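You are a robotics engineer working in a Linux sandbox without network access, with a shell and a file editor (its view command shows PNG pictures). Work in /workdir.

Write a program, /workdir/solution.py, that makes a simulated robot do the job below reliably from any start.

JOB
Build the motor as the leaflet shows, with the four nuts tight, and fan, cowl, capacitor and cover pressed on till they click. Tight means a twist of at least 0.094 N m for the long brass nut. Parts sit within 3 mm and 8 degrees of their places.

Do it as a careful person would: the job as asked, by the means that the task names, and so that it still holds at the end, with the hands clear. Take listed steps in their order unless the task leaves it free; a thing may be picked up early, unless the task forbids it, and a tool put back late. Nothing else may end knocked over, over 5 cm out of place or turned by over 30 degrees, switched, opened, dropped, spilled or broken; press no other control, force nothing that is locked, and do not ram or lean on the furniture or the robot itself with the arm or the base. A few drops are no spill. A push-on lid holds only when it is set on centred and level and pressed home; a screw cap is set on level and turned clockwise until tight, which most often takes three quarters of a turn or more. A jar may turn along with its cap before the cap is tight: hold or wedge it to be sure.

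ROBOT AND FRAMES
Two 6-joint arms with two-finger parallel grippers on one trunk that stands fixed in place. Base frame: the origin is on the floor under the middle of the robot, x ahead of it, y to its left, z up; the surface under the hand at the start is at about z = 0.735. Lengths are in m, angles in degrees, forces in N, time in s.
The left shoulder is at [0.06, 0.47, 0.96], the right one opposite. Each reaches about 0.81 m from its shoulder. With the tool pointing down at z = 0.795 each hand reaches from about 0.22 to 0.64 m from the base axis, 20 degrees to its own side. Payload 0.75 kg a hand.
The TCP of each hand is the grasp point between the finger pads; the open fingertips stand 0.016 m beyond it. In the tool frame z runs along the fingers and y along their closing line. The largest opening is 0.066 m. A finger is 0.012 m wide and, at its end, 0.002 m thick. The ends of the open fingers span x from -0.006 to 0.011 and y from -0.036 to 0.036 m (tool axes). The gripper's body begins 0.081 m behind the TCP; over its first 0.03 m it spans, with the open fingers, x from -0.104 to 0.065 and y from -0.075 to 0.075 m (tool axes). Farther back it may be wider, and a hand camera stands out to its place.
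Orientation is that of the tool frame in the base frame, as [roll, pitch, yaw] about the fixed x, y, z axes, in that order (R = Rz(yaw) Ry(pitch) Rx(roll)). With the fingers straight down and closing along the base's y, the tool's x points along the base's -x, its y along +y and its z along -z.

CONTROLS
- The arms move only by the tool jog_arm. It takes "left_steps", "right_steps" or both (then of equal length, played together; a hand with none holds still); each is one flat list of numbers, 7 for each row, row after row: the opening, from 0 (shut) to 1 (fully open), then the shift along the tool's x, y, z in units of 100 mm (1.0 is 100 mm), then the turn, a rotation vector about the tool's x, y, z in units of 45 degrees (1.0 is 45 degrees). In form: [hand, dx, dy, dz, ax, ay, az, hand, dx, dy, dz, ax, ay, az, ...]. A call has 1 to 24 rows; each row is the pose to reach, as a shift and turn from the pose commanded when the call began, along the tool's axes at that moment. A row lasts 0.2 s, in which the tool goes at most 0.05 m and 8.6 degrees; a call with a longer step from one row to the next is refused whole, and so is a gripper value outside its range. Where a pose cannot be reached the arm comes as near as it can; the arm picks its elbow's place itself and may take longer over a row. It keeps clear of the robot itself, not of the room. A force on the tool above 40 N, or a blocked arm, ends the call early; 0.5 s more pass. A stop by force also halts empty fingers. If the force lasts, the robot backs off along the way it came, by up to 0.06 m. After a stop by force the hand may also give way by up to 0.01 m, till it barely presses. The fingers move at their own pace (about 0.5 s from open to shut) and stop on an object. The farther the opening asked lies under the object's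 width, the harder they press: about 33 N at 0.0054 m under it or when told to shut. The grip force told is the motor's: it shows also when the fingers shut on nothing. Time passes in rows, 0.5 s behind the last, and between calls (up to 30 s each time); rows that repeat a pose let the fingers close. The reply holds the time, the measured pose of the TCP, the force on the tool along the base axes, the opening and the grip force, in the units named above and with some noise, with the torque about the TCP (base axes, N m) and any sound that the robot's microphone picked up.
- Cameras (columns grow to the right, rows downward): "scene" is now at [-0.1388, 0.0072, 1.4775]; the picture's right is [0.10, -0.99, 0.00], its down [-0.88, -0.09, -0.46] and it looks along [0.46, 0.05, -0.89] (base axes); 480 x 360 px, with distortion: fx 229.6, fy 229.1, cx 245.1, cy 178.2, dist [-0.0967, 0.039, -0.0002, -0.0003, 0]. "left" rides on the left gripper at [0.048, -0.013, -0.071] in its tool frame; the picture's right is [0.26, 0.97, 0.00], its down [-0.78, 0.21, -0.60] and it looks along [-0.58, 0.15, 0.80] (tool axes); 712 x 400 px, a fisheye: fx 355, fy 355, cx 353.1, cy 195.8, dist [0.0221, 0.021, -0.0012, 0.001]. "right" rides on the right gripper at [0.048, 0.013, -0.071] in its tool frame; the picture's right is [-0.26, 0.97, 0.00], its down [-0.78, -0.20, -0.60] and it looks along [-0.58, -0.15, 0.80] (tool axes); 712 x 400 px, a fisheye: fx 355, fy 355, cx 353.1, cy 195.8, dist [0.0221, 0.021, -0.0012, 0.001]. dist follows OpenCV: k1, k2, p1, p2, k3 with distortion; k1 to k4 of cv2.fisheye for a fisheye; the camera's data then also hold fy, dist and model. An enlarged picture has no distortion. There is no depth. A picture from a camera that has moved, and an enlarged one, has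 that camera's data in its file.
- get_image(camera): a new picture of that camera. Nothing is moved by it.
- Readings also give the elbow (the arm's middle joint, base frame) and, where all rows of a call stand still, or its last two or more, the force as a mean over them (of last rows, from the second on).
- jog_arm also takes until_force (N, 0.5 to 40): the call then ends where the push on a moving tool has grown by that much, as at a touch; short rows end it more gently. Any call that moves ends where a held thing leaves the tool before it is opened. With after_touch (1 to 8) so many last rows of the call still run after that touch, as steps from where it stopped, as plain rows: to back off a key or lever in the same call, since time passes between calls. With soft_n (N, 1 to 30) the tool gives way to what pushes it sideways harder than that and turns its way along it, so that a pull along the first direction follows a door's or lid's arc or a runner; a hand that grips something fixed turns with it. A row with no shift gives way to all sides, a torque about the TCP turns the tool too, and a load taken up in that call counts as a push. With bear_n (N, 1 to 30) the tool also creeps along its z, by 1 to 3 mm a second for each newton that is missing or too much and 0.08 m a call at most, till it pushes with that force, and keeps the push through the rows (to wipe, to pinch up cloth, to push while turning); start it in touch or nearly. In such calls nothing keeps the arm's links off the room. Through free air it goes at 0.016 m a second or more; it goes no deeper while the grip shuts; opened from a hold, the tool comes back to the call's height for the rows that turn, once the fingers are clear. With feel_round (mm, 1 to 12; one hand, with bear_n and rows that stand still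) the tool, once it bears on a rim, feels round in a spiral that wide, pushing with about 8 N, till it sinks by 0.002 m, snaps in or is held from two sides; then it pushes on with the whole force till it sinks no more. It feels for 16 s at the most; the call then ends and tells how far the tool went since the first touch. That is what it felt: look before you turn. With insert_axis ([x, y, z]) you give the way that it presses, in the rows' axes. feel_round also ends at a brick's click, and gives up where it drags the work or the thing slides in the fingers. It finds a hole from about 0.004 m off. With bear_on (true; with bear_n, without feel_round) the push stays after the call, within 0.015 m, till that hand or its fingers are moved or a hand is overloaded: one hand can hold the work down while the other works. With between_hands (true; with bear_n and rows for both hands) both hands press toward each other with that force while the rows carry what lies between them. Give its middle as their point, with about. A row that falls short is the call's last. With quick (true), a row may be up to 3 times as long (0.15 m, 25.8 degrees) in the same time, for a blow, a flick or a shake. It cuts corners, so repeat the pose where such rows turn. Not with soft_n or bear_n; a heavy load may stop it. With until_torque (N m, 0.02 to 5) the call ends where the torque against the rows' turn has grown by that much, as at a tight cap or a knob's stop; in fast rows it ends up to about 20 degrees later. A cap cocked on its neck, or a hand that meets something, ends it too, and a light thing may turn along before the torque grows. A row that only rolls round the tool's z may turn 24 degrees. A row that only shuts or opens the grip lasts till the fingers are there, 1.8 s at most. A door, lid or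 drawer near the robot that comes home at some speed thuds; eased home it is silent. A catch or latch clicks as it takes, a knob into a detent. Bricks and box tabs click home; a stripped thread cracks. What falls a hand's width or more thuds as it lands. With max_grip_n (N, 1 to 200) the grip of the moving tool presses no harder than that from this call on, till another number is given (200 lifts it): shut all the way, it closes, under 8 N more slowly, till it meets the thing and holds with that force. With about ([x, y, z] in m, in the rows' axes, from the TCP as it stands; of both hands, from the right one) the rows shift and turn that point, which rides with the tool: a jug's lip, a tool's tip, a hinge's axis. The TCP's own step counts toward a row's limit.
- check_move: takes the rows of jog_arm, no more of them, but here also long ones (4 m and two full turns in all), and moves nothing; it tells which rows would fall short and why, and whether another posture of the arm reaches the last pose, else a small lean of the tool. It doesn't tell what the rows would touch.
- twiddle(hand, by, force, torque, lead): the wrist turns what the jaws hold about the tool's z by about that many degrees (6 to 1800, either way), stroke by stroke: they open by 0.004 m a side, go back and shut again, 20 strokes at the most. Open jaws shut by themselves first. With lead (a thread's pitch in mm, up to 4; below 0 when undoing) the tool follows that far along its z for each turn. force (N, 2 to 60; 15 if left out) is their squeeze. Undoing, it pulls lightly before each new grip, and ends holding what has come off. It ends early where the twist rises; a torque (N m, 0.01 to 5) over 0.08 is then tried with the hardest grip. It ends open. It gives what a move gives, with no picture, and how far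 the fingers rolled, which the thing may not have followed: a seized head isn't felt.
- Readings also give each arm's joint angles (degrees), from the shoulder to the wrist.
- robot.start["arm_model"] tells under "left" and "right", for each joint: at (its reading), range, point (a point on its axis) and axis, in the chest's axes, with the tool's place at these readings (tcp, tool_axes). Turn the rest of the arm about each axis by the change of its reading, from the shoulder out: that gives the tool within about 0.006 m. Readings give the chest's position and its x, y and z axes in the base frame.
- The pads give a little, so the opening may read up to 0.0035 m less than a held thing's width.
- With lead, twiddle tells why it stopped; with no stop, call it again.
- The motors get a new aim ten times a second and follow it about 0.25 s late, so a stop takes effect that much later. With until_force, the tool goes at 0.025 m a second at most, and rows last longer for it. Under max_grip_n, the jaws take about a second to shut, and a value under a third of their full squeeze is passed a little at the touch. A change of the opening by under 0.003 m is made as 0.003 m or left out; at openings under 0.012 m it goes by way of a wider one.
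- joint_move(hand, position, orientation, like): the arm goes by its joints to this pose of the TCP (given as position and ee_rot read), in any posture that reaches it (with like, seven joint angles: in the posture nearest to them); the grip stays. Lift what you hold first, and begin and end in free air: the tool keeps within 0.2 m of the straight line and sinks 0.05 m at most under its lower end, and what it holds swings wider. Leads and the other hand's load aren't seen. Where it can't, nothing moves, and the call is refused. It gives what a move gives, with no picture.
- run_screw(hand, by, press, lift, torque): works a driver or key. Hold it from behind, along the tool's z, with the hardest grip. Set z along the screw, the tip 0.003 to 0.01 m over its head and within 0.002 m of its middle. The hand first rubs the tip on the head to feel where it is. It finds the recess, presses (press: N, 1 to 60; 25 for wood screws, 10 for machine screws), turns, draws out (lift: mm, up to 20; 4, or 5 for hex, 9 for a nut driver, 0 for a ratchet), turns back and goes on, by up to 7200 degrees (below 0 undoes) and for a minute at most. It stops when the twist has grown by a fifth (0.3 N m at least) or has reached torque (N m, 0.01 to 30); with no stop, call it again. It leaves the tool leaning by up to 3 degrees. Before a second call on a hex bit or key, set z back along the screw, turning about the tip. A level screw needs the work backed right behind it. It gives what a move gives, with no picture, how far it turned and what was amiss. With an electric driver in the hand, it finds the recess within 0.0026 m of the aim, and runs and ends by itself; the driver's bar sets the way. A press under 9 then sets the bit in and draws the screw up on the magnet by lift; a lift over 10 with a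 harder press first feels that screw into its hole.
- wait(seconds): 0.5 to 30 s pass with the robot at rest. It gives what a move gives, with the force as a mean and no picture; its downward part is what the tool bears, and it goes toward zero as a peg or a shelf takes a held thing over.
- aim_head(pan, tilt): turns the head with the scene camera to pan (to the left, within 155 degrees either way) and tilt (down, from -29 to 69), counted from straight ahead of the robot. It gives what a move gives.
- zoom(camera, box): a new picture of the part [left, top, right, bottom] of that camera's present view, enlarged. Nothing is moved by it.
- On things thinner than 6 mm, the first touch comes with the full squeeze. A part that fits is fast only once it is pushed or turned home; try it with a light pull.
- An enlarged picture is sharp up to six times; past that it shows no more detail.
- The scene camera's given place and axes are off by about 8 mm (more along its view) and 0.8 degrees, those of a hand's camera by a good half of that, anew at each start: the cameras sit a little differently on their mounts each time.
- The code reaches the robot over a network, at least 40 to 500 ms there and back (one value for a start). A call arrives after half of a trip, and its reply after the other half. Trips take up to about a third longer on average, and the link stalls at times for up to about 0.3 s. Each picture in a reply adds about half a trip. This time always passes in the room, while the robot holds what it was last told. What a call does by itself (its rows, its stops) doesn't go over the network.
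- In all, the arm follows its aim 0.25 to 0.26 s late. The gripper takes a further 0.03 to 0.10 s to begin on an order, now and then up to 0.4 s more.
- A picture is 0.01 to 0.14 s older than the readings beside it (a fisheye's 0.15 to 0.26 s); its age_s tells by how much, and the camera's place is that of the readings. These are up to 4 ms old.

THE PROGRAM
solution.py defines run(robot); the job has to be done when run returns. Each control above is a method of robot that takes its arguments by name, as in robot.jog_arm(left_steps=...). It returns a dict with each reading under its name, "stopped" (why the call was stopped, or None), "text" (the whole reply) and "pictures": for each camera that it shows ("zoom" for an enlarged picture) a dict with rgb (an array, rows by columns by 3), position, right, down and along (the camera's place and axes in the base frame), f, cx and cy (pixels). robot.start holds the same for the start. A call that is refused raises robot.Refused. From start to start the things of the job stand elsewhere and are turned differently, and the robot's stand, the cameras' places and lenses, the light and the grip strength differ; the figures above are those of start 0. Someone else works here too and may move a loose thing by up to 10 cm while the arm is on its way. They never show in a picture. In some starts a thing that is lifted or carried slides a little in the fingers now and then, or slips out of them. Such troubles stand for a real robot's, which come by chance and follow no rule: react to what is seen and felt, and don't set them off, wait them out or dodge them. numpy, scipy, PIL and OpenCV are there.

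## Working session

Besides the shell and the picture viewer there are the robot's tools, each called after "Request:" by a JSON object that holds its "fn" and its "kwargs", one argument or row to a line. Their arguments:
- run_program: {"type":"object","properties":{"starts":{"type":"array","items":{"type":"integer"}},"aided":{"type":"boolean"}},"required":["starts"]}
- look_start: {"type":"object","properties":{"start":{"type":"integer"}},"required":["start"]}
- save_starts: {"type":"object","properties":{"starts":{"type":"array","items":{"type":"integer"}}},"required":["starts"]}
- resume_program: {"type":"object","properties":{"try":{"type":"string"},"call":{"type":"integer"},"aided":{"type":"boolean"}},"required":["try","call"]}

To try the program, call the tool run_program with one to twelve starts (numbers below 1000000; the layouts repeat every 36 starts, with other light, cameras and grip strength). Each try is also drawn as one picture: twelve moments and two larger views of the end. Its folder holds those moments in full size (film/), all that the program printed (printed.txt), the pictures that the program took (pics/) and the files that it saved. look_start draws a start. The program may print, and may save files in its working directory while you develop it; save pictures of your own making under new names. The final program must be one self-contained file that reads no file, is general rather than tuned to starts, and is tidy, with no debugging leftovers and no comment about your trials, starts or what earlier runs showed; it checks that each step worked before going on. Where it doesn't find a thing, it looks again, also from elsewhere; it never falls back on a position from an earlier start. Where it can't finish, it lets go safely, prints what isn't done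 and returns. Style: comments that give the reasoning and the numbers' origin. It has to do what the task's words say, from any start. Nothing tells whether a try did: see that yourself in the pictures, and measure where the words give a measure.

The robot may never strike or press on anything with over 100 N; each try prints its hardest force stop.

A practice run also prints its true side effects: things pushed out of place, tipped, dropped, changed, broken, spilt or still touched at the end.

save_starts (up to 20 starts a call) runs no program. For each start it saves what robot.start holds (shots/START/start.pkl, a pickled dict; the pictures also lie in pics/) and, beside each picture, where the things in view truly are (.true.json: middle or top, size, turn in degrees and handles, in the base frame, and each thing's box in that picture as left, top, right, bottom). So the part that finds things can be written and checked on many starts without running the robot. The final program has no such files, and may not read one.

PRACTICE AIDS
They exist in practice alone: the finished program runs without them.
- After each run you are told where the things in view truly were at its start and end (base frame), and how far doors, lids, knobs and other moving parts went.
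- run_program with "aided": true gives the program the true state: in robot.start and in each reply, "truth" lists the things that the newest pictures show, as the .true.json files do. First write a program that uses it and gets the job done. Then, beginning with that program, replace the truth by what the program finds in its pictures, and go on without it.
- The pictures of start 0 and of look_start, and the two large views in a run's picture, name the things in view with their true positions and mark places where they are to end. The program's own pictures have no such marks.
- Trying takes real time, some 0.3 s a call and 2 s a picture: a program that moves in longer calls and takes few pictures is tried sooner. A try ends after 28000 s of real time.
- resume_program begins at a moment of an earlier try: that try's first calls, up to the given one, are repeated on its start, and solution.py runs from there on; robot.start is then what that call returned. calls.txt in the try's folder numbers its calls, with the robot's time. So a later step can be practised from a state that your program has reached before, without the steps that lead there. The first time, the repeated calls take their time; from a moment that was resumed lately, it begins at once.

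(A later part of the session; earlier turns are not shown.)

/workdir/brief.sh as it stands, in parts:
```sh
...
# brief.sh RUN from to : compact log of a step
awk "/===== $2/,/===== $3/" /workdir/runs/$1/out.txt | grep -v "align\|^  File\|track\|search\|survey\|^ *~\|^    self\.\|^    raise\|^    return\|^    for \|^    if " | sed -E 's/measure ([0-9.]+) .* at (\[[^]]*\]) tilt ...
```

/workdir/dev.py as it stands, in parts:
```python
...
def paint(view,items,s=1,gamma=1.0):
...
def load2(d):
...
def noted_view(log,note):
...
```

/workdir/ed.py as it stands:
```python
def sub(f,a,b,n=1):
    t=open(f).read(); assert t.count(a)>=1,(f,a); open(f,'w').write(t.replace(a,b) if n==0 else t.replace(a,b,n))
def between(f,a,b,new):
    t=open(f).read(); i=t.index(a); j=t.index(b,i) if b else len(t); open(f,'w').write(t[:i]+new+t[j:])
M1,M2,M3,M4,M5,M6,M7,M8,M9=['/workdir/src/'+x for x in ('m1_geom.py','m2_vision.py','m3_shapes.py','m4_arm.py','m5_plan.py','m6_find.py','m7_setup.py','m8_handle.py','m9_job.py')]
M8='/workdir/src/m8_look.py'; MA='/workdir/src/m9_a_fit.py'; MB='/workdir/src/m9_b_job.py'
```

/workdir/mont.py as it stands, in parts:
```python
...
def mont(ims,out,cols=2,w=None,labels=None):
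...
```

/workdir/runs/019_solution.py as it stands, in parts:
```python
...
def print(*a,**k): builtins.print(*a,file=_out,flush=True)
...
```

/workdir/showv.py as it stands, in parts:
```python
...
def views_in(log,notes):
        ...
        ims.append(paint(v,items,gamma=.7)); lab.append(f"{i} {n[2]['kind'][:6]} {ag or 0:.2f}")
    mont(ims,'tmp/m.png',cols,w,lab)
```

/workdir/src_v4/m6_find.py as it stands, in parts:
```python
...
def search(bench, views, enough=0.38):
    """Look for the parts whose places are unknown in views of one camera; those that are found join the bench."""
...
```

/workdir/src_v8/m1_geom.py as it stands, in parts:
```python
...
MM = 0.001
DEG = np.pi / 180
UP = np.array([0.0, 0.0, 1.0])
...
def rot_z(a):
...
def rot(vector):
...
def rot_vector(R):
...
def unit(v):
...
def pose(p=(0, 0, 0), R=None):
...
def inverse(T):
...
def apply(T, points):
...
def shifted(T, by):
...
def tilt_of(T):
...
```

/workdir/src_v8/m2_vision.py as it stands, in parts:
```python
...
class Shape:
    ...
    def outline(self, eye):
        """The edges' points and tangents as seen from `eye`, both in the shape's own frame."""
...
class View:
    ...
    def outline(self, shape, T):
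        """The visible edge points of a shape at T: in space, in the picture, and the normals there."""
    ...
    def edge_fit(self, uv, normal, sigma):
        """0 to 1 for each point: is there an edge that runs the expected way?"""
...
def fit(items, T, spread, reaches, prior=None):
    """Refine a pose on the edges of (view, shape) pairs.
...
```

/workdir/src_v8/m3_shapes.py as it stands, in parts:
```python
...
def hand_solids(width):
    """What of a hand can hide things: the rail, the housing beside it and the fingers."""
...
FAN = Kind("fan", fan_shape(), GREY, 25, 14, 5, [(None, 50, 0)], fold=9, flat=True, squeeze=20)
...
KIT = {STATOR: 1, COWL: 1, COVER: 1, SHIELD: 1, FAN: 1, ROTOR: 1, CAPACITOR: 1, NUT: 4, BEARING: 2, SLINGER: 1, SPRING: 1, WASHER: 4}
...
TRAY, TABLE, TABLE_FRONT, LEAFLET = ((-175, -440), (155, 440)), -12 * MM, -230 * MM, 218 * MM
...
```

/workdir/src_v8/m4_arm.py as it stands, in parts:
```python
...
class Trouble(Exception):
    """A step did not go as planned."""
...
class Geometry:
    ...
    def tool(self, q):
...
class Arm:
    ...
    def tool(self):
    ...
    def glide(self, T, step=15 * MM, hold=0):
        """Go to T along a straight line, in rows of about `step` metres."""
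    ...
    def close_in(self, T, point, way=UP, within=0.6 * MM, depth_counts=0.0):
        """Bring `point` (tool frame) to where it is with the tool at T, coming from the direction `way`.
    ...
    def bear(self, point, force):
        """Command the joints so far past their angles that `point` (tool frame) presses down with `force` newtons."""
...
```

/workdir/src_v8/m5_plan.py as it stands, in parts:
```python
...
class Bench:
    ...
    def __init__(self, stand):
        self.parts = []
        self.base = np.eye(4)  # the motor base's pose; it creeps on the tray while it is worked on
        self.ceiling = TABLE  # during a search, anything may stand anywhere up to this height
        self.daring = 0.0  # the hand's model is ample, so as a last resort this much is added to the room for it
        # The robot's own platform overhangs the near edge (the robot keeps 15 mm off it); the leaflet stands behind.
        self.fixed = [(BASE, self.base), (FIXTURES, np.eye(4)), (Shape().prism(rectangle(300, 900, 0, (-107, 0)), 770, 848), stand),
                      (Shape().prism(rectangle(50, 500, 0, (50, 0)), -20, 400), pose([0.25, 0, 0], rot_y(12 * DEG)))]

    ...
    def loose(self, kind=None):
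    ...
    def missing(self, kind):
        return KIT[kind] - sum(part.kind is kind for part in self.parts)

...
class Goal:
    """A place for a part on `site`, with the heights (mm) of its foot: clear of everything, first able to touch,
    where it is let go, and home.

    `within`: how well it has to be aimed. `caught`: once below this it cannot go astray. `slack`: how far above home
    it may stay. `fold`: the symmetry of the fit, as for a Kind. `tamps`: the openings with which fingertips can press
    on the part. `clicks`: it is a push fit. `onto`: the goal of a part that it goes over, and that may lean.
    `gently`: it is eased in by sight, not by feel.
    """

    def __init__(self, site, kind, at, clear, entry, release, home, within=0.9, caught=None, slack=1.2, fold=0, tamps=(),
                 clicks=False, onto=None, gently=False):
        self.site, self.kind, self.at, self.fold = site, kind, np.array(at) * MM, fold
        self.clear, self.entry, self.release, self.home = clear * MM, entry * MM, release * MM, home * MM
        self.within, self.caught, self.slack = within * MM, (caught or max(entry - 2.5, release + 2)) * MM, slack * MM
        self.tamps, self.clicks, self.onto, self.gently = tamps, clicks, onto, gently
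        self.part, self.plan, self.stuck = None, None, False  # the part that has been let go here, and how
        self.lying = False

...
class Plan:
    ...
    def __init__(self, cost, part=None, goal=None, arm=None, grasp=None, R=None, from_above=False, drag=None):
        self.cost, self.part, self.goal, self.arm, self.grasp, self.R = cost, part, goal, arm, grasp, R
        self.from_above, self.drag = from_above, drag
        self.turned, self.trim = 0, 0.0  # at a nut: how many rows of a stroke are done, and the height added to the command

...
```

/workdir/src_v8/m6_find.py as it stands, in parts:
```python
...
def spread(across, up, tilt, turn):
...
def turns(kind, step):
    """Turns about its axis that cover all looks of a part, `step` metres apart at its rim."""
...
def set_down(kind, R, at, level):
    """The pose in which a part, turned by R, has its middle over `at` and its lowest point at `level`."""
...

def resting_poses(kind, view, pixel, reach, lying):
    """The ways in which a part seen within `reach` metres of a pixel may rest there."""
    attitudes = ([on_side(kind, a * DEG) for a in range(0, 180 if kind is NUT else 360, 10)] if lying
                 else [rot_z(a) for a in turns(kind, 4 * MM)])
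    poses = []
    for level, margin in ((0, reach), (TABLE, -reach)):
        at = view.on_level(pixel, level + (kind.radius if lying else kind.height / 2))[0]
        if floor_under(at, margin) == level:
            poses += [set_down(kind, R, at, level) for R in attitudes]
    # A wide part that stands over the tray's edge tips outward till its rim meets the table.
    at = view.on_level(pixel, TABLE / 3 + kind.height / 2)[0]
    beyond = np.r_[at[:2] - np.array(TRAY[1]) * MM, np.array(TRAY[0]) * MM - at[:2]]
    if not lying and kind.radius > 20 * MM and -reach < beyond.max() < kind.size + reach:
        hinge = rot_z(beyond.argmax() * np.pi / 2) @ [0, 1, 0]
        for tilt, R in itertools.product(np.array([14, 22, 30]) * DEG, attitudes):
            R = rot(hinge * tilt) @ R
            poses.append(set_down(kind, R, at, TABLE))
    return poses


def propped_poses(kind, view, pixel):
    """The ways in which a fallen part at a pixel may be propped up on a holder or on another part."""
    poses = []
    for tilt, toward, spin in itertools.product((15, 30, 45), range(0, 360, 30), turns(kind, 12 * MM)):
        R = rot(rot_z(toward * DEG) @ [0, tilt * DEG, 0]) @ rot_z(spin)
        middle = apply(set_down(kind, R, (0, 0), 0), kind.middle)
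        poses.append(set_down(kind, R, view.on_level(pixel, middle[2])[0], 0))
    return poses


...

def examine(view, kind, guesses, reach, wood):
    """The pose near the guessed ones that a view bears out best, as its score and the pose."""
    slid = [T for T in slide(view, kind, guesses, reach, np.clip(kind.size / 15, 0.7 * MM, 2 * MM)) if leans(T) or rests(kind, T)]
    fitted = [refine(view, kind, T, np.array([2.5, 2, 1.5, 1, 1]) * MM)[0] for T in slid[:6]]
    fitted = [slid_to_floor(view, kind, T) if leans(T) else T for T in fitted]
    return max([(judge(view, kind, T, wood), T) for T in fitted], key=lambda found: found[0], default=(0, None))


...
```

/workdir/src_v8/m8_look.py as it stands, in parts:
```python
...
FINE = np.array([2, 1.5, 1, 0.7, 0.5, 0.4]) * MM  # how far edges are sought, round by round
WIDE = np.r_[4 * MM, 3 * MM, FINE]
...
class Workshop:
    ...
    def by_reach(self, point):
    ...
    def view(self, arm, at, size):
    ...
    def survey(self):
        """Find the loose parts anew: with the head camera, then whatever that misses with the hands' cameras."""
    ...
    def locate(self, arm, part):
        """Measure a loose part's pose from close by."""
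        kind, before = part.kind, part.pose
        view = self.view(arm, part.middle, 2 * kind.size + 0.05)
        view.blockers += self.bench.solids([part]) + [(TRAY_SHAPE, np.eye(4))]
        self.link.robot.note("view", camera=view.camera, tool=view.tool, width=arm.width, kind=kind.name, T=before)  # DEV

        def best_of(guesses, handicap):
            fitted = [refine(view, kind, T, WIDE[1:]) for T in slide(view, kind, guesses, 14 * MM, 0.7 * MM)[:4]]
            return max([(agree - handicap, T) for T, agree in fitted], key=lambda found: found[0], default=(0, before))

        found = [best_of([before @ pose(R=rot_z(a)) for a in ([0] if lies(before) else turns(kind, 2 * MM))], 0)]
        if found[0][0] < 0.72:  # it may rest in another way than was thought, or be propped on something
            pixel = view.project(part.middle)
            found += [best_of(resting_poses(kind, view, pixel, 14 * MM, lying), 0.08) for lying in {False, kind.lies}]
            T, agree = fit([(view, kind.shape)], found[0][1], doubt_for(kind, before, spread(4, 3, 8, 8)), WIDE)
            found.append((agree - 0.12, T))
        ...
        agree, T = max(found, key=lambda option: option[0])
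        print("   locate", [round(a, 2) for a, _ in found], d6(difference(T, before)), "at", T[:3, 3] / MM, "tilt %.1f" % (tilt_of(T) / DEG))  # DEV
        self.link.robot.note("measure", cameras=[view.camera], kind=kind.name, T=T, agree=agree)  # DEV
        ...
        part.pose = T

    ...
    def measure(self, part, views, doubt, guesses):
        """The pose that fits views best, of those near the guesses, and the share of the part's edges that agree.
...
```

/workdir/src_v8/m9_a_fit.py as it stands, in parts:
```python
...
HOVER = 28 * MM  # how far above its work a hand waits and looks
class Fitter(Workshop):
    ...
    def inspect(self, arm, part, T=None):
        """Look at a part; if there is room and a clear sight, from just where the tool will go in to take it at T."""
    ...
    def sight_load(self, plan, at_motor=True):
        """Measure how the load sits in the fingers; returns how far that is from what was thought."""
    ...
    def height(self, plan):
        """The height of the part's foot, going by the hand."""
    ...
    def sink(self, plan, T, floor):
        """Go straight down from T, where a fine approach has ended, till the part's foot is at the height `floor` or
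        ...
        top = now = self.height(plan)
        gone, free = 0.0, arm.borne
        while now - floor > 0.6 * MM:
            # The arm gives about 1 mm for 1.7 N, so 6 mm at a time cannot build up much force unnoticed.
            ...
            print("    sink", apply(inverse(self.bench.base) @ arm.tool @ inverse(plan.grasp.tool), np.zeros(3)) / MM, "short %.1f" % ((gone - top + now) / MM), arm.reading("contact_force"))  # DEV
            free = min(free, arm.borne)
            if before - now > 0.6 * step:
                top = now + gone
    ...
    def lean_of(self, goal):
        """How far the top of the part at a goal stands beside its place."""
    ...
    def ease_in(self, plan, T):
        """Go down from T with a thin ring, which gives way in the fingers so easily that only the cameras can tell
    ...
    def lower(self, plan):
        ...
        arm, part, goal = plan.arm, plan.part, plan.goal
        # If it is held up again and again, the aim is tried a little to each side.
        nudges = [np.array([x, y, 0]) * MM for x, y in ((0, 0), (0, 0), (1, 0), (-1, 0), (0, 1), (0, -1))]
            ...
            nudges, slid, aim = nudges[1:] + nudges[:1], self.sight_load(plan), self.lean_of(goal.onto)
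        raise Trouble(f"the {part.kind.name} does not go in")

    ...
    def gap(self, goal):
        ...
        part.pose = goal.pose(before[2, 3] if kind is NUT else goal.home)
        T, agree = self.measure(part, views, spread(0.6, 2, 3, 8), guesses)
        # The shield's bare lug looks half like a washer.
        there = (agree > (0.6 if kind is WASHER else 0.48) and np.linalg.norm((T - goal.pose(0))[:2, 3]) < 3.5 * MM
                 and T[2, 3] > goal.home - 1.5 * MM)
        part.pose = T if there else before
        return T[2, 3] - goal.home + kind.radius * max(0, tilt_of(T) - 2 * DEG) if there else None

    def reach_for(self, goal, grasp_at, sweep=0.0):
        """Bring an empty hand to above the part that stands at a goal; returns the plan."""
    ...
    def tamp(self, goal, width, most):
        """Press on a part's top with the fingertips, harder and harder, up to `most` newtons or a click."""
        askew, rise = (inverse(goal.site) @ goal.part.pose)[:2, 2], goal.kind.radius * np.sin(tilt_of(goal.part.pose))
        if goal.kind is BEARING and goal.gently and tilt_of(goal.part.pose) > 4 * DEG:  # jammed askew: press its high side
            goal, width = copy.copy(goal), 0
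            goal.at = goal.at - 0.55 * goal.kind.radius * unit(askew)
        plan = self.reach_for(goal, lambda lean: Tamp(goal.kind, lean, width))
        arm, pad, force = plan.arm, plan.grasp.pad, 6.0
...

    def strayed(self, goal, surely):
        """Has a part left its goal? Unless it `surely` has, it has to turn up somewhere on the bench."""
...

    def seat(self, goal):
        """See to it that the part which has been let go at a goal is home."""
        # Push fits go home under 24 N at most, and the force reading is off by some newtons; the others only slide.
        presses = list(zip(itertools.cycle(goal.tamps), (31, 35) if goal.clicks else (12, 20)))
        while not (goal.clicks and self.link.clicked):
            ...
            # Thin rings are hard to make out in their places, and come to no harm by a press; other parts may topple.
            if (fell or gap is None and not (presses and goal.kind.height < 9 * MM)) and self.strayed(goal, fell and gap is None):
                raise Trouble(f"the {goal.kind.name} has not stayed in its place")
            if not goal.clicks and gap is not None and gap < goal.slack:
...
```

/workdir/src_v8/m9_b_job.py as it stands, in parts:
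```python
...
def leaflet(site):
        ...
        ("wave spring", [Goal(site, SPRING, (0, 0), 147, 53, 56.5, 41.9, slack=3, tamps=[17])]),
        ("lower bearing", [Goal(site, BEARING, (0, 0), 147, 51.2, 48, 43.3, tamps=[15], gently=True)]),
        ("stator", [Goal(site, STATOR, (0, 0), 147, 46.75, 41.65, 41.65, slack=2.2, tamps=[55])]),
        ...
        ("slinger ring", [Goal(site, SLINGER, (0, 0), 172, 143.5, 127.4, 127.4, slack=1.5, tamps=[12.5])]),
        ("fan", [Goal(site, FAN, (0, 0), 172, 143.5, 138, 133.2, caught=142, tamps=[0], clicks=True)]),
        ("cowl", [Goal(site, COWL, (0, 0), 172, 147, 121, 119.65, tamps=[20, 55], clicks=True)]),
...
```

```bash
cd /workdir && cat > tmp/x.py <<'E'
import re,glob,numpy as np
np.set_printoptions(precision=1,suppress=True,linewidth=200)
G={'washers':None,'nuts':None,'cover':None,'capacitor':None}
for f in sorted(glob.glob('runs/02[012]_start*/out.txt')):
    step=None; last=None; seq=[]; mode=None
    def flush():
        global seq
        if len(seq)>2: print(f[5:16],step,' '.join(f"{a}->{b}" for a,b in seq))
        seq=[]
    for l in open(f):
        if l.startswith('====='): flush(); step=l.split()[1]; continue
        s=l.strip()
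        if s.startswith('carry'): flush(); mode='spot' if 'spot' in s else 'goal'
        if s.startswith('touch'): flush(); mode='touch'
        m=re.search(r'measure .* at \[([^]]*)\]',s)
        if m: last=np.array(m.group(1).split(),float); continue
        m=re.match(r'sink \[([^]]*)\]',s)
        if m and last is not None and mode=='goal':
            p=np.array(m.group(1).split(),float); seq.append((last[:2],(p-last)[:2])); last=None
    flush()
E
python3 - < tmp/x.py | cut -c1-330
```

```text
020_start20 capacitor [-0.3 72. ]->[0.6 0.5] [-0.5 72. ]->[-0.2 -0.1] [ 0.5 71.8]->[ 0.  -0.7]
020_start27 capacitor [-0.7 71.8]->[0.1 0.5] [-0.6 72.5]->[ 0.2 -0.5] [ 0.2 72.4]->[0.2 0.3] [-1.7 71.9]->[0.8 2.8] [ 0.8 73.4]->[ 1.  -0.9] [-0.6 71. ]->[0.8 3. ] [ 1.1 73.1]->[-0.4  0.5]
020_start27 capacitor [ 0.3 72.1]->[0.7 2.2] [ 0.1 71.8]->[0.7 0.7] [ 1.3 71.8]->[-0.2  0.4] [-1.  71.6]->[0.3 1.2] [-0.7 72.6]->[0.9 1.4] [-0.  71.3]->[0.9 2.5] [-0.6 72. ]->[-0.1 -0.2] [-0.7 71.7]->[0.5 0.9]
020_start27 capacitor [-0.  72.5]->[ 0.2 -0.3] [ 0.4 71.8]->[-0.5 -0.4] [ 1.4 71.7]->[-0.4 -0. ]
020_start27 capacitor [ 0.1 71.3]->[0.2 0.1] [ 0.4 71.5]->[0.5 0.2] [ 1.1 72.2]->[0.7 0. ]
022_start35 capacitor [ 0.4 72.4]->[ 3.5 -1.4] [-0.2 71.8]->[ 3.4 -1.8] [ 1.4 71.2]->[ 2.5 -1.6] [-0.4 71.9]->[ 1.8 -0.8] [-0.  72.6]->[1.6 0. ] [ 0.3 71.6]->[ 1.3 -0.5] [ 0.5 72.7]->[ 2.3 -1.1] [ 0.2 72. ]->[ 1.7 -0.7]
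022_start63 capacitor [-0.4 71.3]->[0.9 2.2] [-0.8 72. ]->[0.4 2.4] [ 0.7 72.1]->[0.4 0.1] [-1.8 72. ]->[0.7 0.5]
022_start64 capacitor [ 0.  72.2]->[-0.1  0.8] [ 0.6 72.3]->[0.3 1.1] [ 1.2 72.2]->[0.3 1.2] [-0.9 71.7]->[0.5 0.7]
```

```bash
cd /workdir && cat > tmp/x.py <<'E'
from dev import *
from showv import views_in
for s in (32,74,34,35,59,33,56):
    log,notes=load2(f'022_start{s}'); out=views_in(log,notes)
    print(s,[(i,round(v[3] or 0,2),round(v[2][2,3]/MM,1),round(tilt_of(v[2])/DEG)) for i,v in out.items() if v[0][2]['kind']=='fan' and v[2][2,3]>0.12 and v[2][2,3]<0.143])
E
python3 - < tmp/x.py | sed 's/np.float64//g' | cut -c1-600
```

```text
32 [(1403, (0.16), (133.2), 0), (1404, (0.16), (133.2), 0)]
74 [(1343, (0.39), (138.9), 4), (1344, (0.39), (138.9), 4)]
34 [(1269, (0.37), (138.9), 6), (1270, (0.37), (138.9), 6)]
35 [(1298, (0.32), (137.0), 4), (1299, (0.32), (137.0), 4)]
59 [(1407, (0.33), (140.3), 3), (1408, (0.33), (140.3), 3)]
33 [(1361, (0.64), (134.2), 0), (1362, (0.64), (134.2), 0)]
56 [(1327, (0.62), (134.0), 0), (1328, (0.62), (134.0), 0)]
```

```bash
cd /workdir && cat > tmp/x.py <<'E'
from dev import *
from showv import views_in
import time
ims=[];lab=[]
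for s,ii in ((32,(1403,1404)),(74,(1343,1344)),(34,(1269,1270)),(35,(1298,1299)),(59,(1407,1408)),(33,(1361,1362))):
    log,notes=load2(f'022_start{s}'); out=views_in(log,notes)
    views=[]
    for i in ii:
        n,c,T,ag=out[i]; v=noted_view(log,n); v.camera=c; views.append(v)
    for v,o in zip(views,ii[::-1]):
        k=out[o][0][2]; v.blockers.append((hand_solids(k['width']),k['tool']))
    at=out[ii[0]][0][2]['T'][:3,3]*[1,1,0]
    t0=time.process_time()
    kind=FAN
    guesses=[pose(at+z*MM*UP,rot(rot_z(toward*DEG)@[0,tilt*DEG,0])@rot_z(spin)) for z in (137,141) for tilt in (7,14,21) for toward in range(0,360,45) for spin in turns(kind,6*MM)]
    def score(T):
        sc=[]
        for v in views:
            P,uv,n=v.outline(kind.shape,T); sc.append(v.edge_fit(uv,n,3.0))
        return np.concatenate(sc).mean()
    sc=np.array([score(T) for T in guesses]); order=np.argsort(-sc)[:8]
    items=[(v,kind.shape) for v in views]
    fits=[fit(items,guesses[j],spread(2,3,6,10),WIDE[1:]) for j in order]
    T,ag=max(fits,key=lambda f:f[1])
    print(s,len(guesses),'cpu %.1f'%(time.process_time()-t0),[round(a,2) for _,a in fits],'at',(T[:3,3]-at)/MM,'tilt %.1f'%(tilt_of(T)/DEG))
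    for v in views: ims.append(paint(v,[(kind.shape,T)],gamma=.7)); lab.append(f'{s} {ag:.2f}')
mont(ims,'tmp/m.png',4,400,lab)
E
python3 - < tmp/x.py | sed 's/np.float64//g' | cut -c1-600
```

```text
32 144 cpu 0.6 [(0.28), (0.24), (0.2), (0.29), (0.19), (0.2), (0.3), (0.23)] at [  1.05   1.75 140.51] tilt 21.8
74 144 cpu 0.6 [(0.64), (0.64), (0.64), (0.35), (0.64), (0.48), (0.35), (0.39)] at [ -0.3   -0.39 137.83] tilt 12.2
34 144 cpu 0.7 [(0.64), (0.64), (0.64), (0.4), (0.56), (0.6), (0.48), (0.33)] at [ -0.52  -0.19 137.94] tilt 12.8
35 144 cpu 0.7 [(0.64), (0.64), (0.38), (0.5), (0.45), (0.64), (0.64), (0.48)] at [ -0.04  -0.7  138.26] tilt 13.5
59 144 cpu 0.7 [(0.3), (0.37), (0.43), (0.64), (0.42), (0.65), (0.36), (0.56)] at [ -0.42  -0.35 138.7 ] tilt 14.6
33 144 cpu 0.8 [(0.57), (0.47), (0.33), (0.47), (0.56), (0.57), (0.54), (0.3)] at [ -0.18  -0.82 135.05] tilt 0.2
```

View /workdir/tmp/m.png

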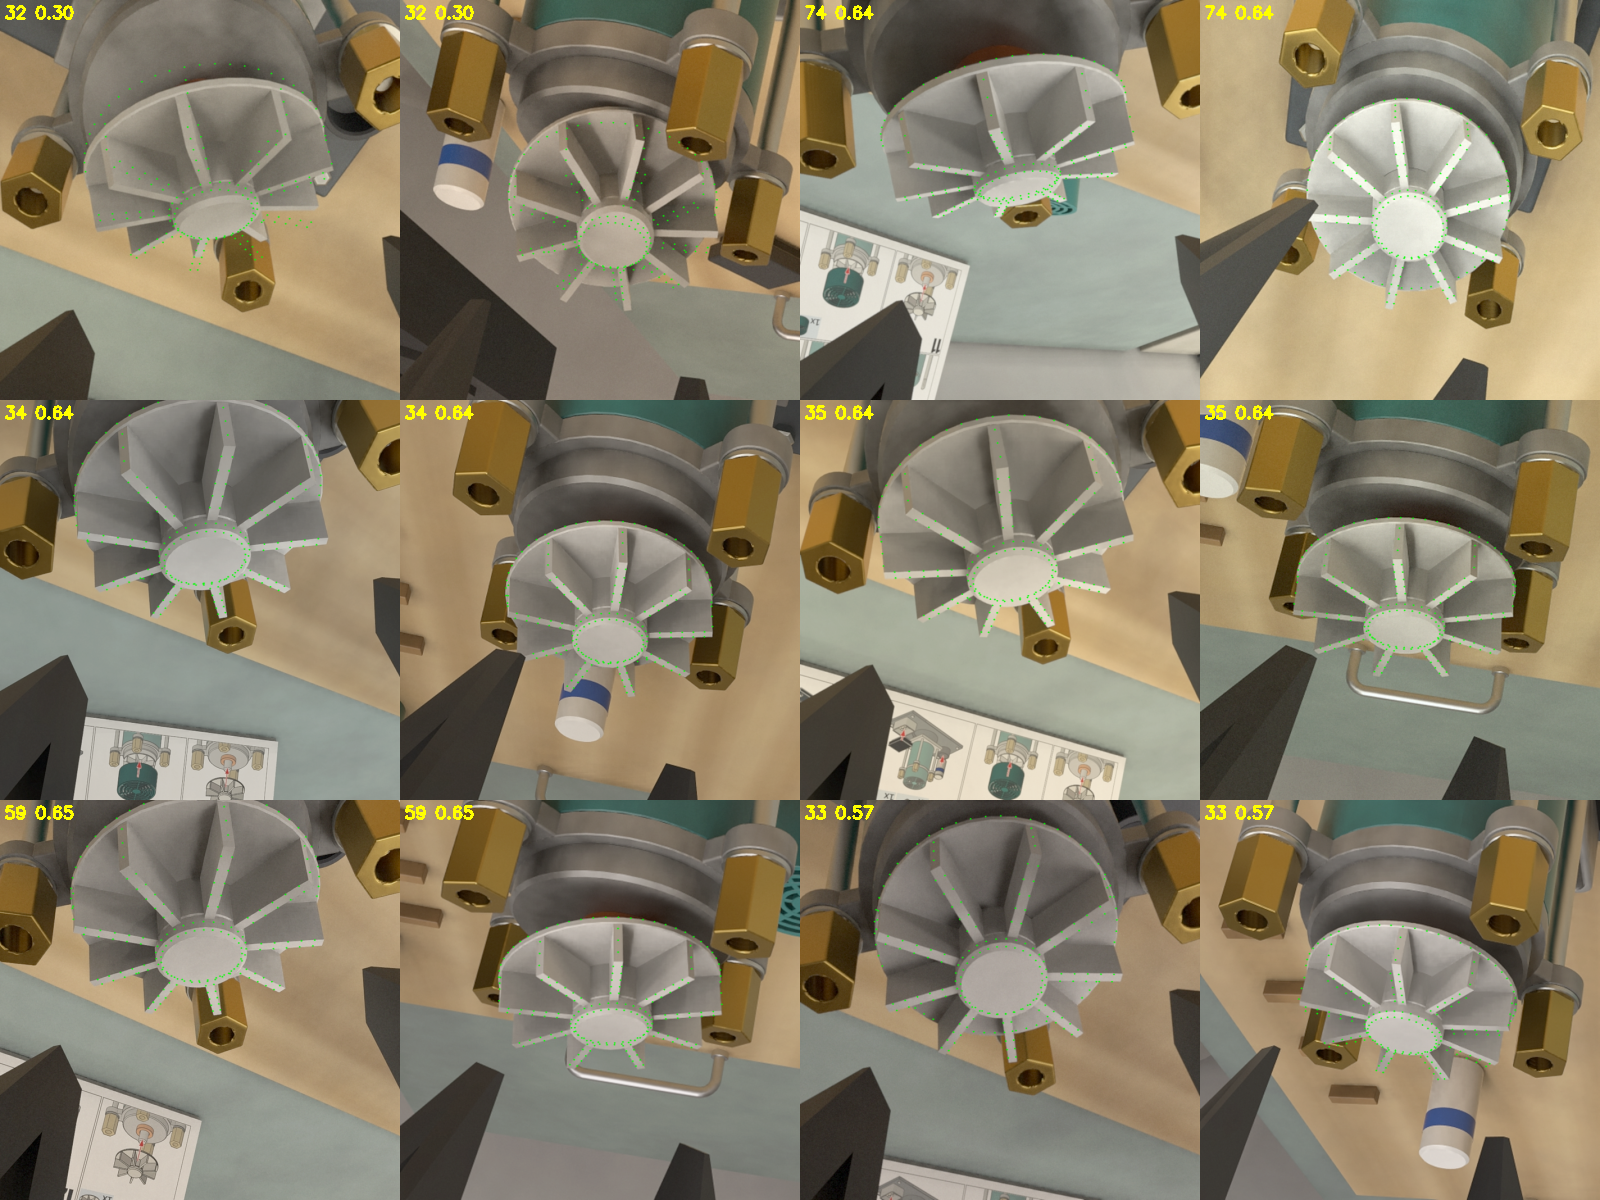

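```bash
cd /workdir && cat > tmp/x.py <<'E'
from dev import *
from showv import views_in
import time
ims=[];lab=[]
for s,ii in ((32,(1403,1404)),):
    log,notes=load2(f'022_start{s}'); out=views_in(log,notes)
    views=[]
    for i in ii:
        n,c,T,ag=out[i]; v=noted_view(log,n); v.camera=c; views.append(v)
    for v,o in zip(views,ii[::-1]):
        k=out[o][0][2]; v.blockers.append((hand_solids(k['width']),k['tool']))
    at=out[ii[0]][0][2]['T'][:3,3]*[1,1,0]
    t0=time.process_time()
    kind=FAN
    guesses=[pose(at+z*MM*UP,rot(rot_z(toward*DEG)@[0,tilt*DEG,0])@rot_z(spin)) for z in (137,140,143,146) for tilt in (0,7,14,21,28) for toward in range(0,360,30) for spin in turns(kind,4*MM)]
    def score(T):
        sc=[]
        for v in views:
            P,uv,n=v.outline(kind.shape,T); sc.append(v.edge_fit(uv,n,3.0))
        return np.concatenate(sc).mean()
    sc=np.array([score(T) for T in guesses]); order=np.argsort(-sc)[:40]
    items=[(v,kind.shape) for v in views]
    fits=[fit(items,guesses[j],spread(2,3,6,10),WIDE[1:]) for j in order]
    T,ag=max(fits,key=lambda f:f[1])
    print(s,len(guesses),'cpu %.1f'%(time.process_time()-t0),[round(a,2) for _,a in fits],'at',(T[:3,3]-at)/MM,'tilt %.1f'%(tilt_of(T)/DEG))
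    for v in views: ims.append(paint(v,[(kind.shape,T)],gamma=.7)); lab.append(f'{s} {ag:.2f}')
mont(ims,'tmp/m.png',2,600,lab)
E
python3 - < tmp/x.py | sed 's/np.float64//g' | cut -c1-600; grep -n "fan" runs/022_start32/printed.txt | cut -c1-300 | head
```

```text
32 1200 cpu 3.7 [(0.58), (0.3), (0.31), (0.34), (0.4), (0.26), (0.5), (0.23), (0.47), (0.5), (0.28), (0.29), (0.33), (0.26), (0.24), (0.25), (0.29), (0.24), (0.26), (0.26), (0.28), (0.3), (0.22), (0.29), (0.25), (0.21), (0.25), (0.26), (0.22), (0.19), (0.23), (0.17), (0.2), (0.19), (0.29), (0.21), (0.24), (0.32), (0.18), (0.23)] at [  0.3    0.76 140.08] tilt 33.6
2:  t=2498 the fan has not stayed in its place
3:  t=2561 no fan is to be seen
4:  t=2652 no fan is to be seen
5:  t=2741 no fan is to be seen
6:  t=2820 no fan is to be seen
7:  t=2895 no fan is to be seen
8:FAILED fan Trouble('no fan is to be seen')
```

View /workdir/tmp/m.png

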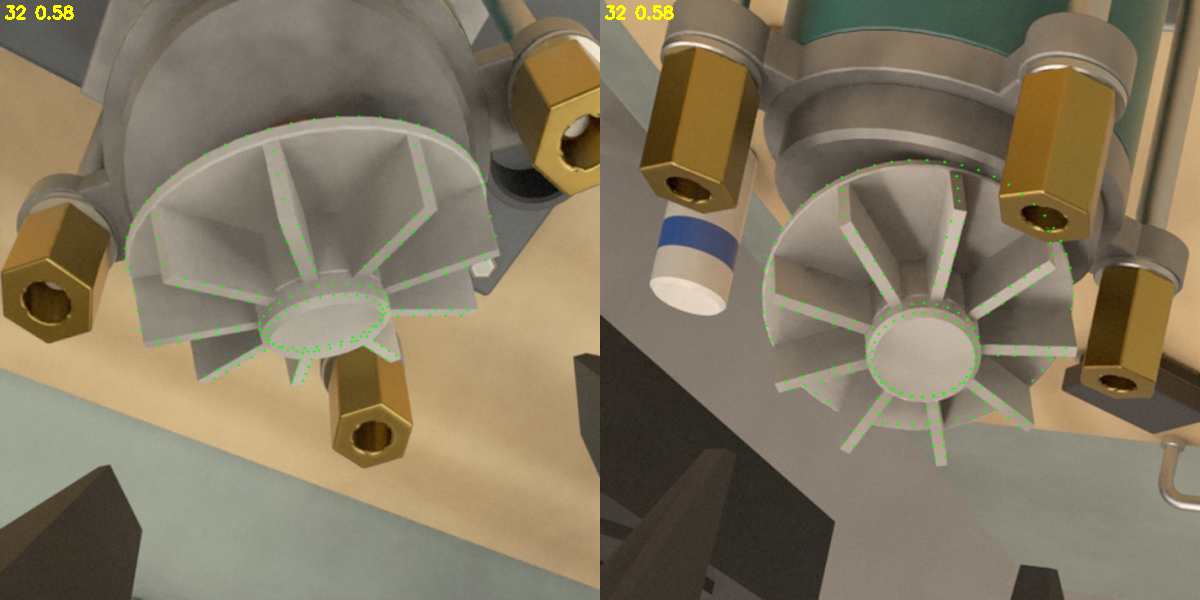

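```bash
cd /workdir && rm -rf src_v9 && cat > tmp/e.py <<'E'
from ed import *
# surplus search
sub(M5,'''        self.daring = 0.0  # the hand's''','''        self.spare = None  # a kind of which one more part is sought, as one that is fitted may have left its place
        self.daring = 0.0  # the hand's''')
sub(M5,"return KIT[kind] - sum(part.kind is kind for part in self.parts)","return KIT[kind] + (kind is self.spare) - sum(part.kind is kind for part in self.parts)")
between(MA,"    def strayed(self, goal, surely):","    def seat(",'''    def strayed(self, kind):
        """Has the part of this kind that was just fitted left its place? Then its double has to turn up on the bench."""
        known, self.bench.spare = self.bench.loose(kind), kind
        try:
            self.survey()
        finally:
            self.bench.spare = None
        for part in self.bench.loose(kind):
            if self.bench.missing(kind) < 0 and part not in known:
                try:
                    self.inspect(self.by_reach(part.middle)[0], part)
                except Trouble:
                    self.bench.parts.remove(part)
        return self.bench.missing(kind) < 0

''')
sub(MA,'''            if (fell or gap is None and not (presses and goal.kind.height < 9 * MM)) and self.strayed(goal, fell and gap is None):
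                raise''','''            doubtful = fell or gap is None and not (presses and goal.kind.height < 9 * MM)
            if fell and gap is None or doubtful and self.strayed(goal.kind):
                self.bench.parts.remove(goal.part)
                goal.part = None
                raise''')
sub(MA,"(31, 35) if goal.clicks","(31, 35, 35) if goal.clicks")
# tilted fan
sub(MA,'''        T, agree = self.measure(part, views, spread(0.6, 2, 3, 8), guesses)
''','''        T, agree = self.measure(part, views, spread(0.6, 2, 3, 8), guesses)
        if kind is FAN and agree < 0.55:  # its short bore lets it hang askew on the shaft's tip
            guesses = [goal.site @ pose((goal.release + z * MM) * UP, tipped(tilt * DEG, toward * DEG) @ rot_z(spin)) for z in (-1, 2)
                       for tilt in range(10, 43, 8) for toward in range(0, 360, 30) for spin in turns(kind, 4 * MM)]
            T, agree = self.measure(part, views, spread(2, 3, 6, 10), [T] + likeliest(views, kind.shape, guesses, 12))
''')
between(MA,"        askew, rise = (inverse","        plan = self.reach_for(goal, lambda lean: Tamp",'''        askew, rise = (inverse(goal.site) @ goal.part.pose)[:2, 2], goal.kind.radius * np.sin(tilt_of(goal.part.pose))
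        if tilt_of(goal.part.pose) > goal.jams:  # it is only levelled, by a press on its high side
            goal, width, most = copy.copy(goal), 0, 10 if goal.clicks else most
            goal.at = goal.at - 0.55 * goal.kind.radius * unit(askew)
''')
sub(M5,'''    `gently`: it is eased in by sight, not by feel.
''','''    `gently`: it is eased in by sight, not by feel. `jams`: the tilt (degrees) from which a press on its middle is no use.
''')
sub(M5,"clicks=False, onto=None, gently=False):","clicks=False, onto=None, gently=False, jams=90):")
sub(M5,"self.tamps, self.clicks, self.onto, self.gently = tamps, clicks, onto, gently","self.tamps, self.clicks, self.onto, self.gently, self.jams = tamps, clicks, onto, gently, jams * DEG")
sub(MB,"43.3, tamps=[15], gently=True)","43.3, tamps=[15], gently=True, jams=4)")
sub(MB,"caught=142, tamps=[0], clicks=True)","caught=142, tamps=[0], clicks=True, jams=18)")
sub(M6,'''def resting_poses(''','''def tipped(tilt, toward):
    """The turn that tips an upright part's top toward a heading."""
    return rot(rot_z(toward) @ [0, tilt, 0])


def resting_poses(''')
sub(M6,"R = rot(rot_z(toward * DEG) @ [0, tilt * DEG, 0]) @ rot_z(spin)","R = tipped(tilt * DEG, toward * DEG) @ rot_z(spin)")
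sub(M6,'''        hinge = rot_z(beyond.argmax() * np.pi / 2) @ [0, 1, 0]
        for tilt, R in itertools.product(np.array([14, 22, 30]) * DEG, attitudes):
            R = rot(hinge * tilt) @ R
            poses.append(set_down(kind, R, at, TABLE))
''','''        poses += [set_down(kind, tipped(tilt * DEG, beyond.argmax() * np.pi / 2) @ R, at, TABLE) for tilt in (14, 22, 30) for R in attitudes]
''')
sub(M6,'''def examine(''','''def likeliest(views, shape, guesses, count):
    """The few of many poses whose edges show best in the views, just where they are."""
    def score(T):
        outlines = [(view, *view.outline(shape, T)[1:]) for view in views]
        return sum(view.edge_fit(uv, normal, 3.0).mean() for view, uv, normal in outlines if len(uv) > 12)

    return sorted(guesses, key=score, reverse=True)[:count]


def examine(''')
# learned aim
sub(M5,'''        self.turned, self.trim = 0, 0.0''','''        self.trail = []  # the tool's poses, step by step, on its last way down
        self.turned, self.trim = 0, 0.0''')
sub(MA,"        gone, free = 0.0, arm.borne\n        while now","        gone, free, plan.trail = 0.0, arm.borne, []\n        while now")
sub(MA,"            free = min(free, arm.borne)\n","            plan.trail.append(arm.tool)\n            free = min(free, arm.borne)\n")
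between(MA,"        # If it is held up again and again, the aim","        raise Trouble(f\"the {part.kind.name} does not go in\")",'''        nudges = itertools.cycle(np.array([(0, 0, 0), (1, 0, 0), (-1, 0, 0), (0, 1, 0), (0, -1, 0)]) * MM)
        attitude, slid = plan.tool(0)[:3, :3], self.sight_load(plan)
        aim, nudge, lead = self.lean_of(goal.onto), np.zeros(3), np.zeros(3)
        for attempt in range(9):
            if slid > 4 * MM or np.linalg.norm(rot_vector(plan.tool(0)[:3, :3] @ attitude.T)) > 6 * DEG:
                raise Trouble(f"the {part.kind.name} has shifted in the fingers")
            T = shifted(plan.tool(max(goal.entry + 2.5 * MM, goal.release)), aim + nudge + lead)
            arm.close_in(T, arm.held[:3, 3])
            slid, target = self.sight_load(plan), goal.pose(0)[:3, 3] + aim + nudge
            if np.linalg.norm((part.pose[:3, 3] - target - lead)[:2]) > goal.within + 0.15 * attempt * MM:
                continue
            if goal.gently:
                if self.ease_in(plan, T):
                    return
            else:
                down = self.sink(plan, T, goal.release)
                if goal.clicks and not down and goal.caught < self.height(plan) < goal.entry - 4 * MM:
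                    arm.bear(plan.grasp.pad, 9)  # a push fit that is well inside only rubs
                if down or self.height(plan) < goal.caught:
                    if goal.release == goal.home or not down:
                        arm.bear(plan.grasp.pad, 0)
                    return
                # Where the joints' friction has led the foot astray on the first step down, it will do so again.
                # If it is held up for no such reason, the aim is tried a little to each side.
                veer = (apply(plan.trail[0], arm.held[:3, 3]) - target) * [1, 1, 0]
                if np.linalg.norm(veer) > 1.3 * MM:
                    lead = np.clip(lead - 0.7 * veer, -2.5 * MM, 2.5 * MM)
                else:
                    nudge = next(nudges)
            arm.glide(shifted(T, (HOVER - 2.5 * MM) * UP), 6 * MM)
            slid, aim = self.sight_load(plan), self.lean_of(goal.onto)
''')
E
python3 tmp/e.py 2>&1 || PYTHONPATH=. python3 tmp/e.py; cat > tmp/x.py <<'E'
from dev import *
from showv import views_in
import time
for s,ii in ((32,(1403,1404)),(74,(1343,1344)),(34,(1269,1270)),(35,(1298,1299)),(59,(1407,1408)),(33,(1361,1362))):
    log,notes=load2(f'022_start{s}'); out=views_in(log,notes)
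    views=[]
    for i in ii:
        n,c,T,ag=out[i]; v=noted_view(log,n); v.camera=c; views.append(v)
    for v,o in zip(views,ii[::-1]):
        k=out[o][0][2]; v.blockers.append((hand_solids(k['width']),k['tool']))
    at=out[ii[0]][0][2]['T'][:3,3]*[1,1,0]
    kind=FAN
    for vs in (views,views[:1],views[1:]):
        t0=time.process_time()
        guesses=[pose(at+(138+z)*MM*UP,tipped(tilt*DEG,toward*DEG)@rot_z(spin)) for z in (-1,2) for tilt in range(10,43,8) for toward in range(0,360,30) for spin in turns(kind,4*MM)]
        items=[(v,kind.shape) for v in vs]
        fits=[fit(items,G,spread(2,3,6,10),FINE) for G in likeliest(vs,kind.shape,guesses,12)]
        T,ag=max(fits,key=lambda f:f[1])
        print(s,len(vs),'cpu %.1f'%(time.process_time()-t0),np.array([a for _,a in fits]),'at',(T[:3,3]-at)/MM,'tilt %.1f'%(tilt_of(T)/DEG))
E
python3 - < tmp/x.py
```

```text
32 2 cpu 1.6 [0.43 0.33 0.26 0.25 0.29 0.25 0.22 0.27 0.19 0.21 0.22 0.29] at [  0.08   0.13 140.3 ] tilt 35.0
32 1 cpu 0.8 [0.36 0.3  0.24 0.54 0.27 0.23 0.32 0.21 0.25 0.21 0.26 0.27] at [  0.3    0.76 139.89] tilt 33.7
32 1 cpu 0.7 [0.28 0.39 0.46 0.35 0.45 0.46 0.41 0.31 0.4  0.42 0.34 0.34] at [ -0.78  -0.69 138.23] tilt 27.9
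74 2 cpu 1.5 [0.64 0.51 0.42 0.38 0.55 0.34 0.39 0.56 0.32 0.64 0.41 0.33] at [ -0.3   -0.39 137.83] tilt 12.2
74 1 cpu 0.7 [0.39 0.39 0.47 0.4  0.36 0.46 0.51 0.51 0.36 0.53 0.36 0.25] at [  0.4   -0.06 137.38] tilt 12.1
74 1 cpu 0.8 [0.56 0.71 0.61 0.59 0.37 0.71 0.51 0.59 0.56 0.7  0.7  0.39] at [ -0.23  -0.23 138.41] tilt 12.9
34 2 cpu 1.5 [0.64 0.36 0.38 0.32 0.64 0.39 0.57 0.6  0.59 0.35 0.34 0.44] at [ -0.52  -0.19 137.94] tilt 12.8
34 1 cpu 0.7 [0.42 0.55 0.49 0.46 0.42 0.47 0.39 0.41 0.31 0.45 0.43 0.48] at [ -0.5   -0.08 139.46] tilt 12.7
34 1 cpu 0.7 [0.64 0.47 0.52 0.43 0.47 0.33 0.64 0.44 0.36 0.38 0.38 0.49] at [ -0.5   -0.04 138.06] tilt 13.0
35 2 cpu 1.5 [0.51 0.45 0.38 0.63 0.64 0.4  0.5  0.51 0.41 0.34 0.34 0.31] at [ -0.04  -0.7  138.27] tilt 13.5
35 1 cpu 0.7 [0.66 0.44 0.4  0.42 0.44 0.42 0.39 0.65 0.4  0.36 0.65 0.36] at [ -0.22  -0.81 138.71] tilt 13.3
35 1 cpu 0.7 [0.46 0.42 0.43 0.67 0.37 0.47 0.4  0.46 0.5  0.3  0.35 0.46] at [ -0.03  -0.13 138.49] tilt 13.5
59 2 cpu 1.5 [0.39 0.39 0.39 0.37 0.46 0.51 0.65 0.33 0.55 0.34 0.38 0.36] at [ -0.43  -0.35 138.7 ] tilt 14.6
59 1 cpu 0.7 [0.64 0.64 0.43 0.43 0.47 0.4  0.39 0.47 0.42 0.31 0.52 0.32] at [ -0.42  -0.36 138.74] tilt 14.6
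59 1 cpu 0.7 [0.43 0.41 0.48 0.64 0.46 0.51 0.48 0.51 0.45 0.41 0.52 0.36] at [ -0.46  -0.37 138.7 ] tilt 14.7
33 2 cpu 1.5 [0.34 0.4  0.33 0.33 0.4  0.3  0.3  0.25 0.28 0.42 0.28 0.36] at [  0.05  -0.63 135.58] tilt 4.0
33 1 cpu 0.7 [0.54 0.62 0.42 0.43 0.42 0.37 0.43 0.28 0.46 0.36 0.36 0.51] at [ -0.03  -0.62 135.2 ] tilt 1.6
33 1 cpu 0.7 [0.46 0.39 0.44 0.47 0.34 0.52 0.43 0.32 0.36 0.35 0.47 0.36] at [  0.33  -0.11 135.87] tilt 3.3
```

```bash
cd /workdir && cat > tmp/e.py <<'E'
from ed import *
between(M6,"def likeliest(","def examine(",'''def likeliest(views, shape, guesses):
    """The dozen of many poses whose edges show best in the views, roughly fitted."""
    def score(T):
        outlines = [(view, *view.outline(shape, T)[1:]) for view in views]
        return sum(view.edge_fit(uv, normal, 3.0).mean() for view, uv, normal in outlines if len(uv) > 12)

    return [fit([(view, shape) for view in views], T, spread(2, 3, 6, 10), np.array([3, 3, 2, 2]) * MM)[0]
            for T in sorted(guesses, key=score, reverse=True)[:12]]


''')
sub(MA,"likeliest(views, kind.shape, guesses, 12)","likeliest(views, kind.shape, guesses)")
E
PYTHONPATH=. python3 tmp/e.py; sed -i 's/likeliest(vs,kind.shape,guesses,12)/likeliest(vs,kind.shape,guesses)/' tmp/x.py; python3 - < tmp/x.py; grep -n "locate\|search\|not where\|survey" runs/022_start57/out.txt | awk -F: '$1>0' | sed -n '/fan/,$p' | cut -c1-200 | tail -32 | head -24
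```

```text
32 2 cpu 2.0 [0.61 0.5  0.26 0.6  0.61 0.61 0.6  0.46 0.24 0.25 0.61 0.44] at [  0.3    0.78 140.05] tilt 33.5
32 1 cpu 0.9 [0.63 0.63 0.23 0.63 0.31 0.22 0.43 0.43 0.27 0.25 0.27 0.28] at [  0.26   0.79 140.09] tilt 33.6
32 1 cpu 0.9 [0.58 0.41 0.55 0.6  0.56 0.4  0.38 0.55 0.65 0.56 0.65 0.32] at [  0.77   1.29 141.14] tilt 33.8
74 2 cpu 1.8 [0.65 0.64 0.65 0.64 0.65 0.51 0.52 0.64 0.52 0.65 0.64 0.64] at [ -0.29  -0.39 137.83] tilt 12.2
74 1 cpu 0.9 [0.39 0.44 0.36 0.64 0.64 0.46 0.46 0.65 0.38 0.65 0.64 0.33] at [  0.01  -0.23 137.63] tilt 12.0
74 1 cpu 1.0 [0.71 0.71 0.71 0.71 0.72 0.71 0.71 0.71 0.71 0.71 0.71 0.71] at [ -0.24  -0.2  138.45] tilt 12.9
34 2 cpu 1.9 [0.64 0.64 0.64 0.64 0.64 0.64 0.64 0.64 0.6  0.64 0.64 0.64] at [ -0.52  -0.19 137.94] tilt 12.8
34 1 cpu 0.9 [0.63 0.63 0.48 0.47 0.63 0.62 0.62 0.49 0.62 0.62 0.62 0.55] at [ -0.68  -0.22 138.16] tilt 12.8
34 1 cpu 0.8 [0.64 0.64 0.64 0.45 0.64 0.64 0.64 0.49 0.49 0.64 0.64 0.64] at [ -0.5   -0.01 138.08] tilt 13.0
35 2 cpu 1.9 [0.64 0.64 0.64 0.63 0.64 0.64 0.64 0.64 0.63 0.41 0.64 0.54] at [ -0.04  -0.7  138.27] tilt 13.5
35 1 cpu 1.0 [0.65 0.66 0.43 0.51 0.66 0.66 0.52 0.65 0.66 0.66 0.66 0.4 ] at [ -0.22  -0.81 138.71] tilt 13.3
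35 1 cpu 1.0 [0.68 0.45 0.68 0.67 0.68 0.45 0.44 0.68 0.46 0.41 0.37 0.68] at [ -0.02  -0.08 138.51] tilt 13.5
59 2 cpu 2.1 [0.65 0.65 0.65 0.65 0.64 0.64 0.65 0.65 0.64 0.65 0.65 0.65] at [ -0.43  -0.35 138.71] tilt 14.6
59 1 cpu 0.9 [0.64 0.64 0.64 0.47 0.43 0.64 0.45 0.64 0.43 0.64 0.46 0.64] at [ -0.42  -0.37 138.75] tilt 14.6
59 1 cpu 0.9 [0.64 0.45 0.64 0.65 0.64 0.43 0.45 0.64 0.42 0.64 0.43 0.64] at [ -0.46  -0.36 138.7 ] tilt 14.7
33 2 cpu 2.0 [0.57 0.56 0.57 0.57 0.65 0.54 0.56 0.31 0.47 0.64 0.46 0.47] at [  0.17  -0.57 134.16] tilt 0.2
33 1 cpu 1.0 [0.62 0.62 0.54 0.59 0.52 0.61 0.61 0.41 0.62 0.6  0.46 0.61] at [ -0.04  -0.63 135.22] tilt 1.6
33 1 cpu 0.8 [0.47 0.47 0.49 0.46 0.46 0.47 0.47 0.44 0.42 0.48 0.47 0.34] at [  0.73   1.32 136.68] tilt 2.9
98:   locate [np.float64(0.97)] [ 0.06 -0.97 -0.1 ] [-0.19  0.04  0.  ] at [-124.94  279.03    5.9 ] tilt 0.2
105:  search nut [ 77.73 -14.96   6.42]
106:  search bearing [-46.21 200.38   4.08]
107:survey: missing [] [('cowl', [-96, -361, 0], 1), ('cover', [142, -317, 0], 3), ('top e', [-146, -6, 0], 0), ('fan', [158, 46, -2], 22), ('capac', [-1, -225, 0], 0), ('nut', [114, -160, 0], 0), ('n
109:   locate [np.float64(0.96)] [0.03 0.18 0.01] [ 0.02  0.09 -0.  ] at [-46.17 200.57   0.1 ] tilt 0.1
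137:   locate [np.float64(0.77)] [ 0.36  0.22 -0.08] [ 0.63 -0.12 90.  ] at [-145.72   -5.83   -0.2 ] tilt 0.2
160:   locate [np.float64(0.79)] [ 0.25  0.17 -0.14] [-0.05  0.12  0.  ] at [-129.75 -149.83    7.86] tilt 0.1
182:   locate [np.float64(0.86)] [-0.09  0.24 -0.2 ] [-0.02  0.29  0.  ] at [-130.09 -197.76    7.8 ] tilt 0.3
201:   locate [np.float64(0.84)] [ 0.17  0.26 -0.07] [ 0.29  0.14 -0.  ] at [-129.83 -245.74    7.93] tilt 0.3
221:   locate [np.float64(0.97)] [ 0.1   0.24 -0.22] [-0.11  0.04  0.  ] at [-129.9  -293.76    7.78] tilt 0.1
244:   locate [np.float64(0.9)] [-1.11 -0.01 -0.32] [-0.15  0.25 -0.49] at [  43.71 -256.25   -0.42] tilt 0.4
308:   locate [np.float64(0.96)] [-0.97 -0.03 -0.24] [-0.19  0.23  4.54] at [ 112.6  -160.22   -0.3 ] tilt 0.6
408:   locate [np.float64(0.86)] [ 0.03  0.06 -0.03] [-0.05  0.05  0.95] at [-180.46 -163.13   -5.73] tilt 90.4
419:   locate [np.float64(0.31), np.float64(0.18), np.float64(0.73), np.float64(0.72)] [  5.19 -14.97  -0.07] [ -0.09   0.37 158.99] at [-139.84 -107.51    6.38] tilt 90.3
496:   locate [np.float64(0.88)] [ 0.11  0.45 -0.01] [0.28 0.09 0.13] at [ 78.07 -13.36  -0.46] tilt 0.1
644:   locate [np.float64(0.84)] [-0.59 -0.67 -0.13] [-0.   -0.29 -0.  ] at [ 84.41 279.33   5.87] tilt 0.3
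665:   locate [np.float64(0.42), np.float64(0.33), np.float64(0.3), np.float64(0.3)] [-1.46 -0.46  0.73] [1.93 1.51 6.1 ] at [156.8   45.87  -0.9 ] tilt 23.8
666:  t=2655 the fan is not where it was
667:  search fan [160.91  46.32   4.85]
668:survey: missing [] [('cowl', [-96, -361, 0], 1), ('cover', [142, -317, 0], 3), ('capac', [-1, -225, 0], 0), ('fan', [158, 46, -2], 22)]
670:   locate [np.float64(0.41), np.float64(0.32), np.float64(0.27), np.float64(0.29)] [-0.86 -0.72 -0.24] [1.23 2.07 4.19] at [157.4   45.62  -1.87] tilt 24.3
671:  t=2675 the fan is not where it was
672:  search fan [160.91  46.32   4.85]
673:survey: missing [] [('cowl', [-96, -361, 0], 1), ('cover', [142, -317, 0], 3), ('capac', [-1, -225, 0], 0), ('fan', [158, 46, -2], 22)]
```

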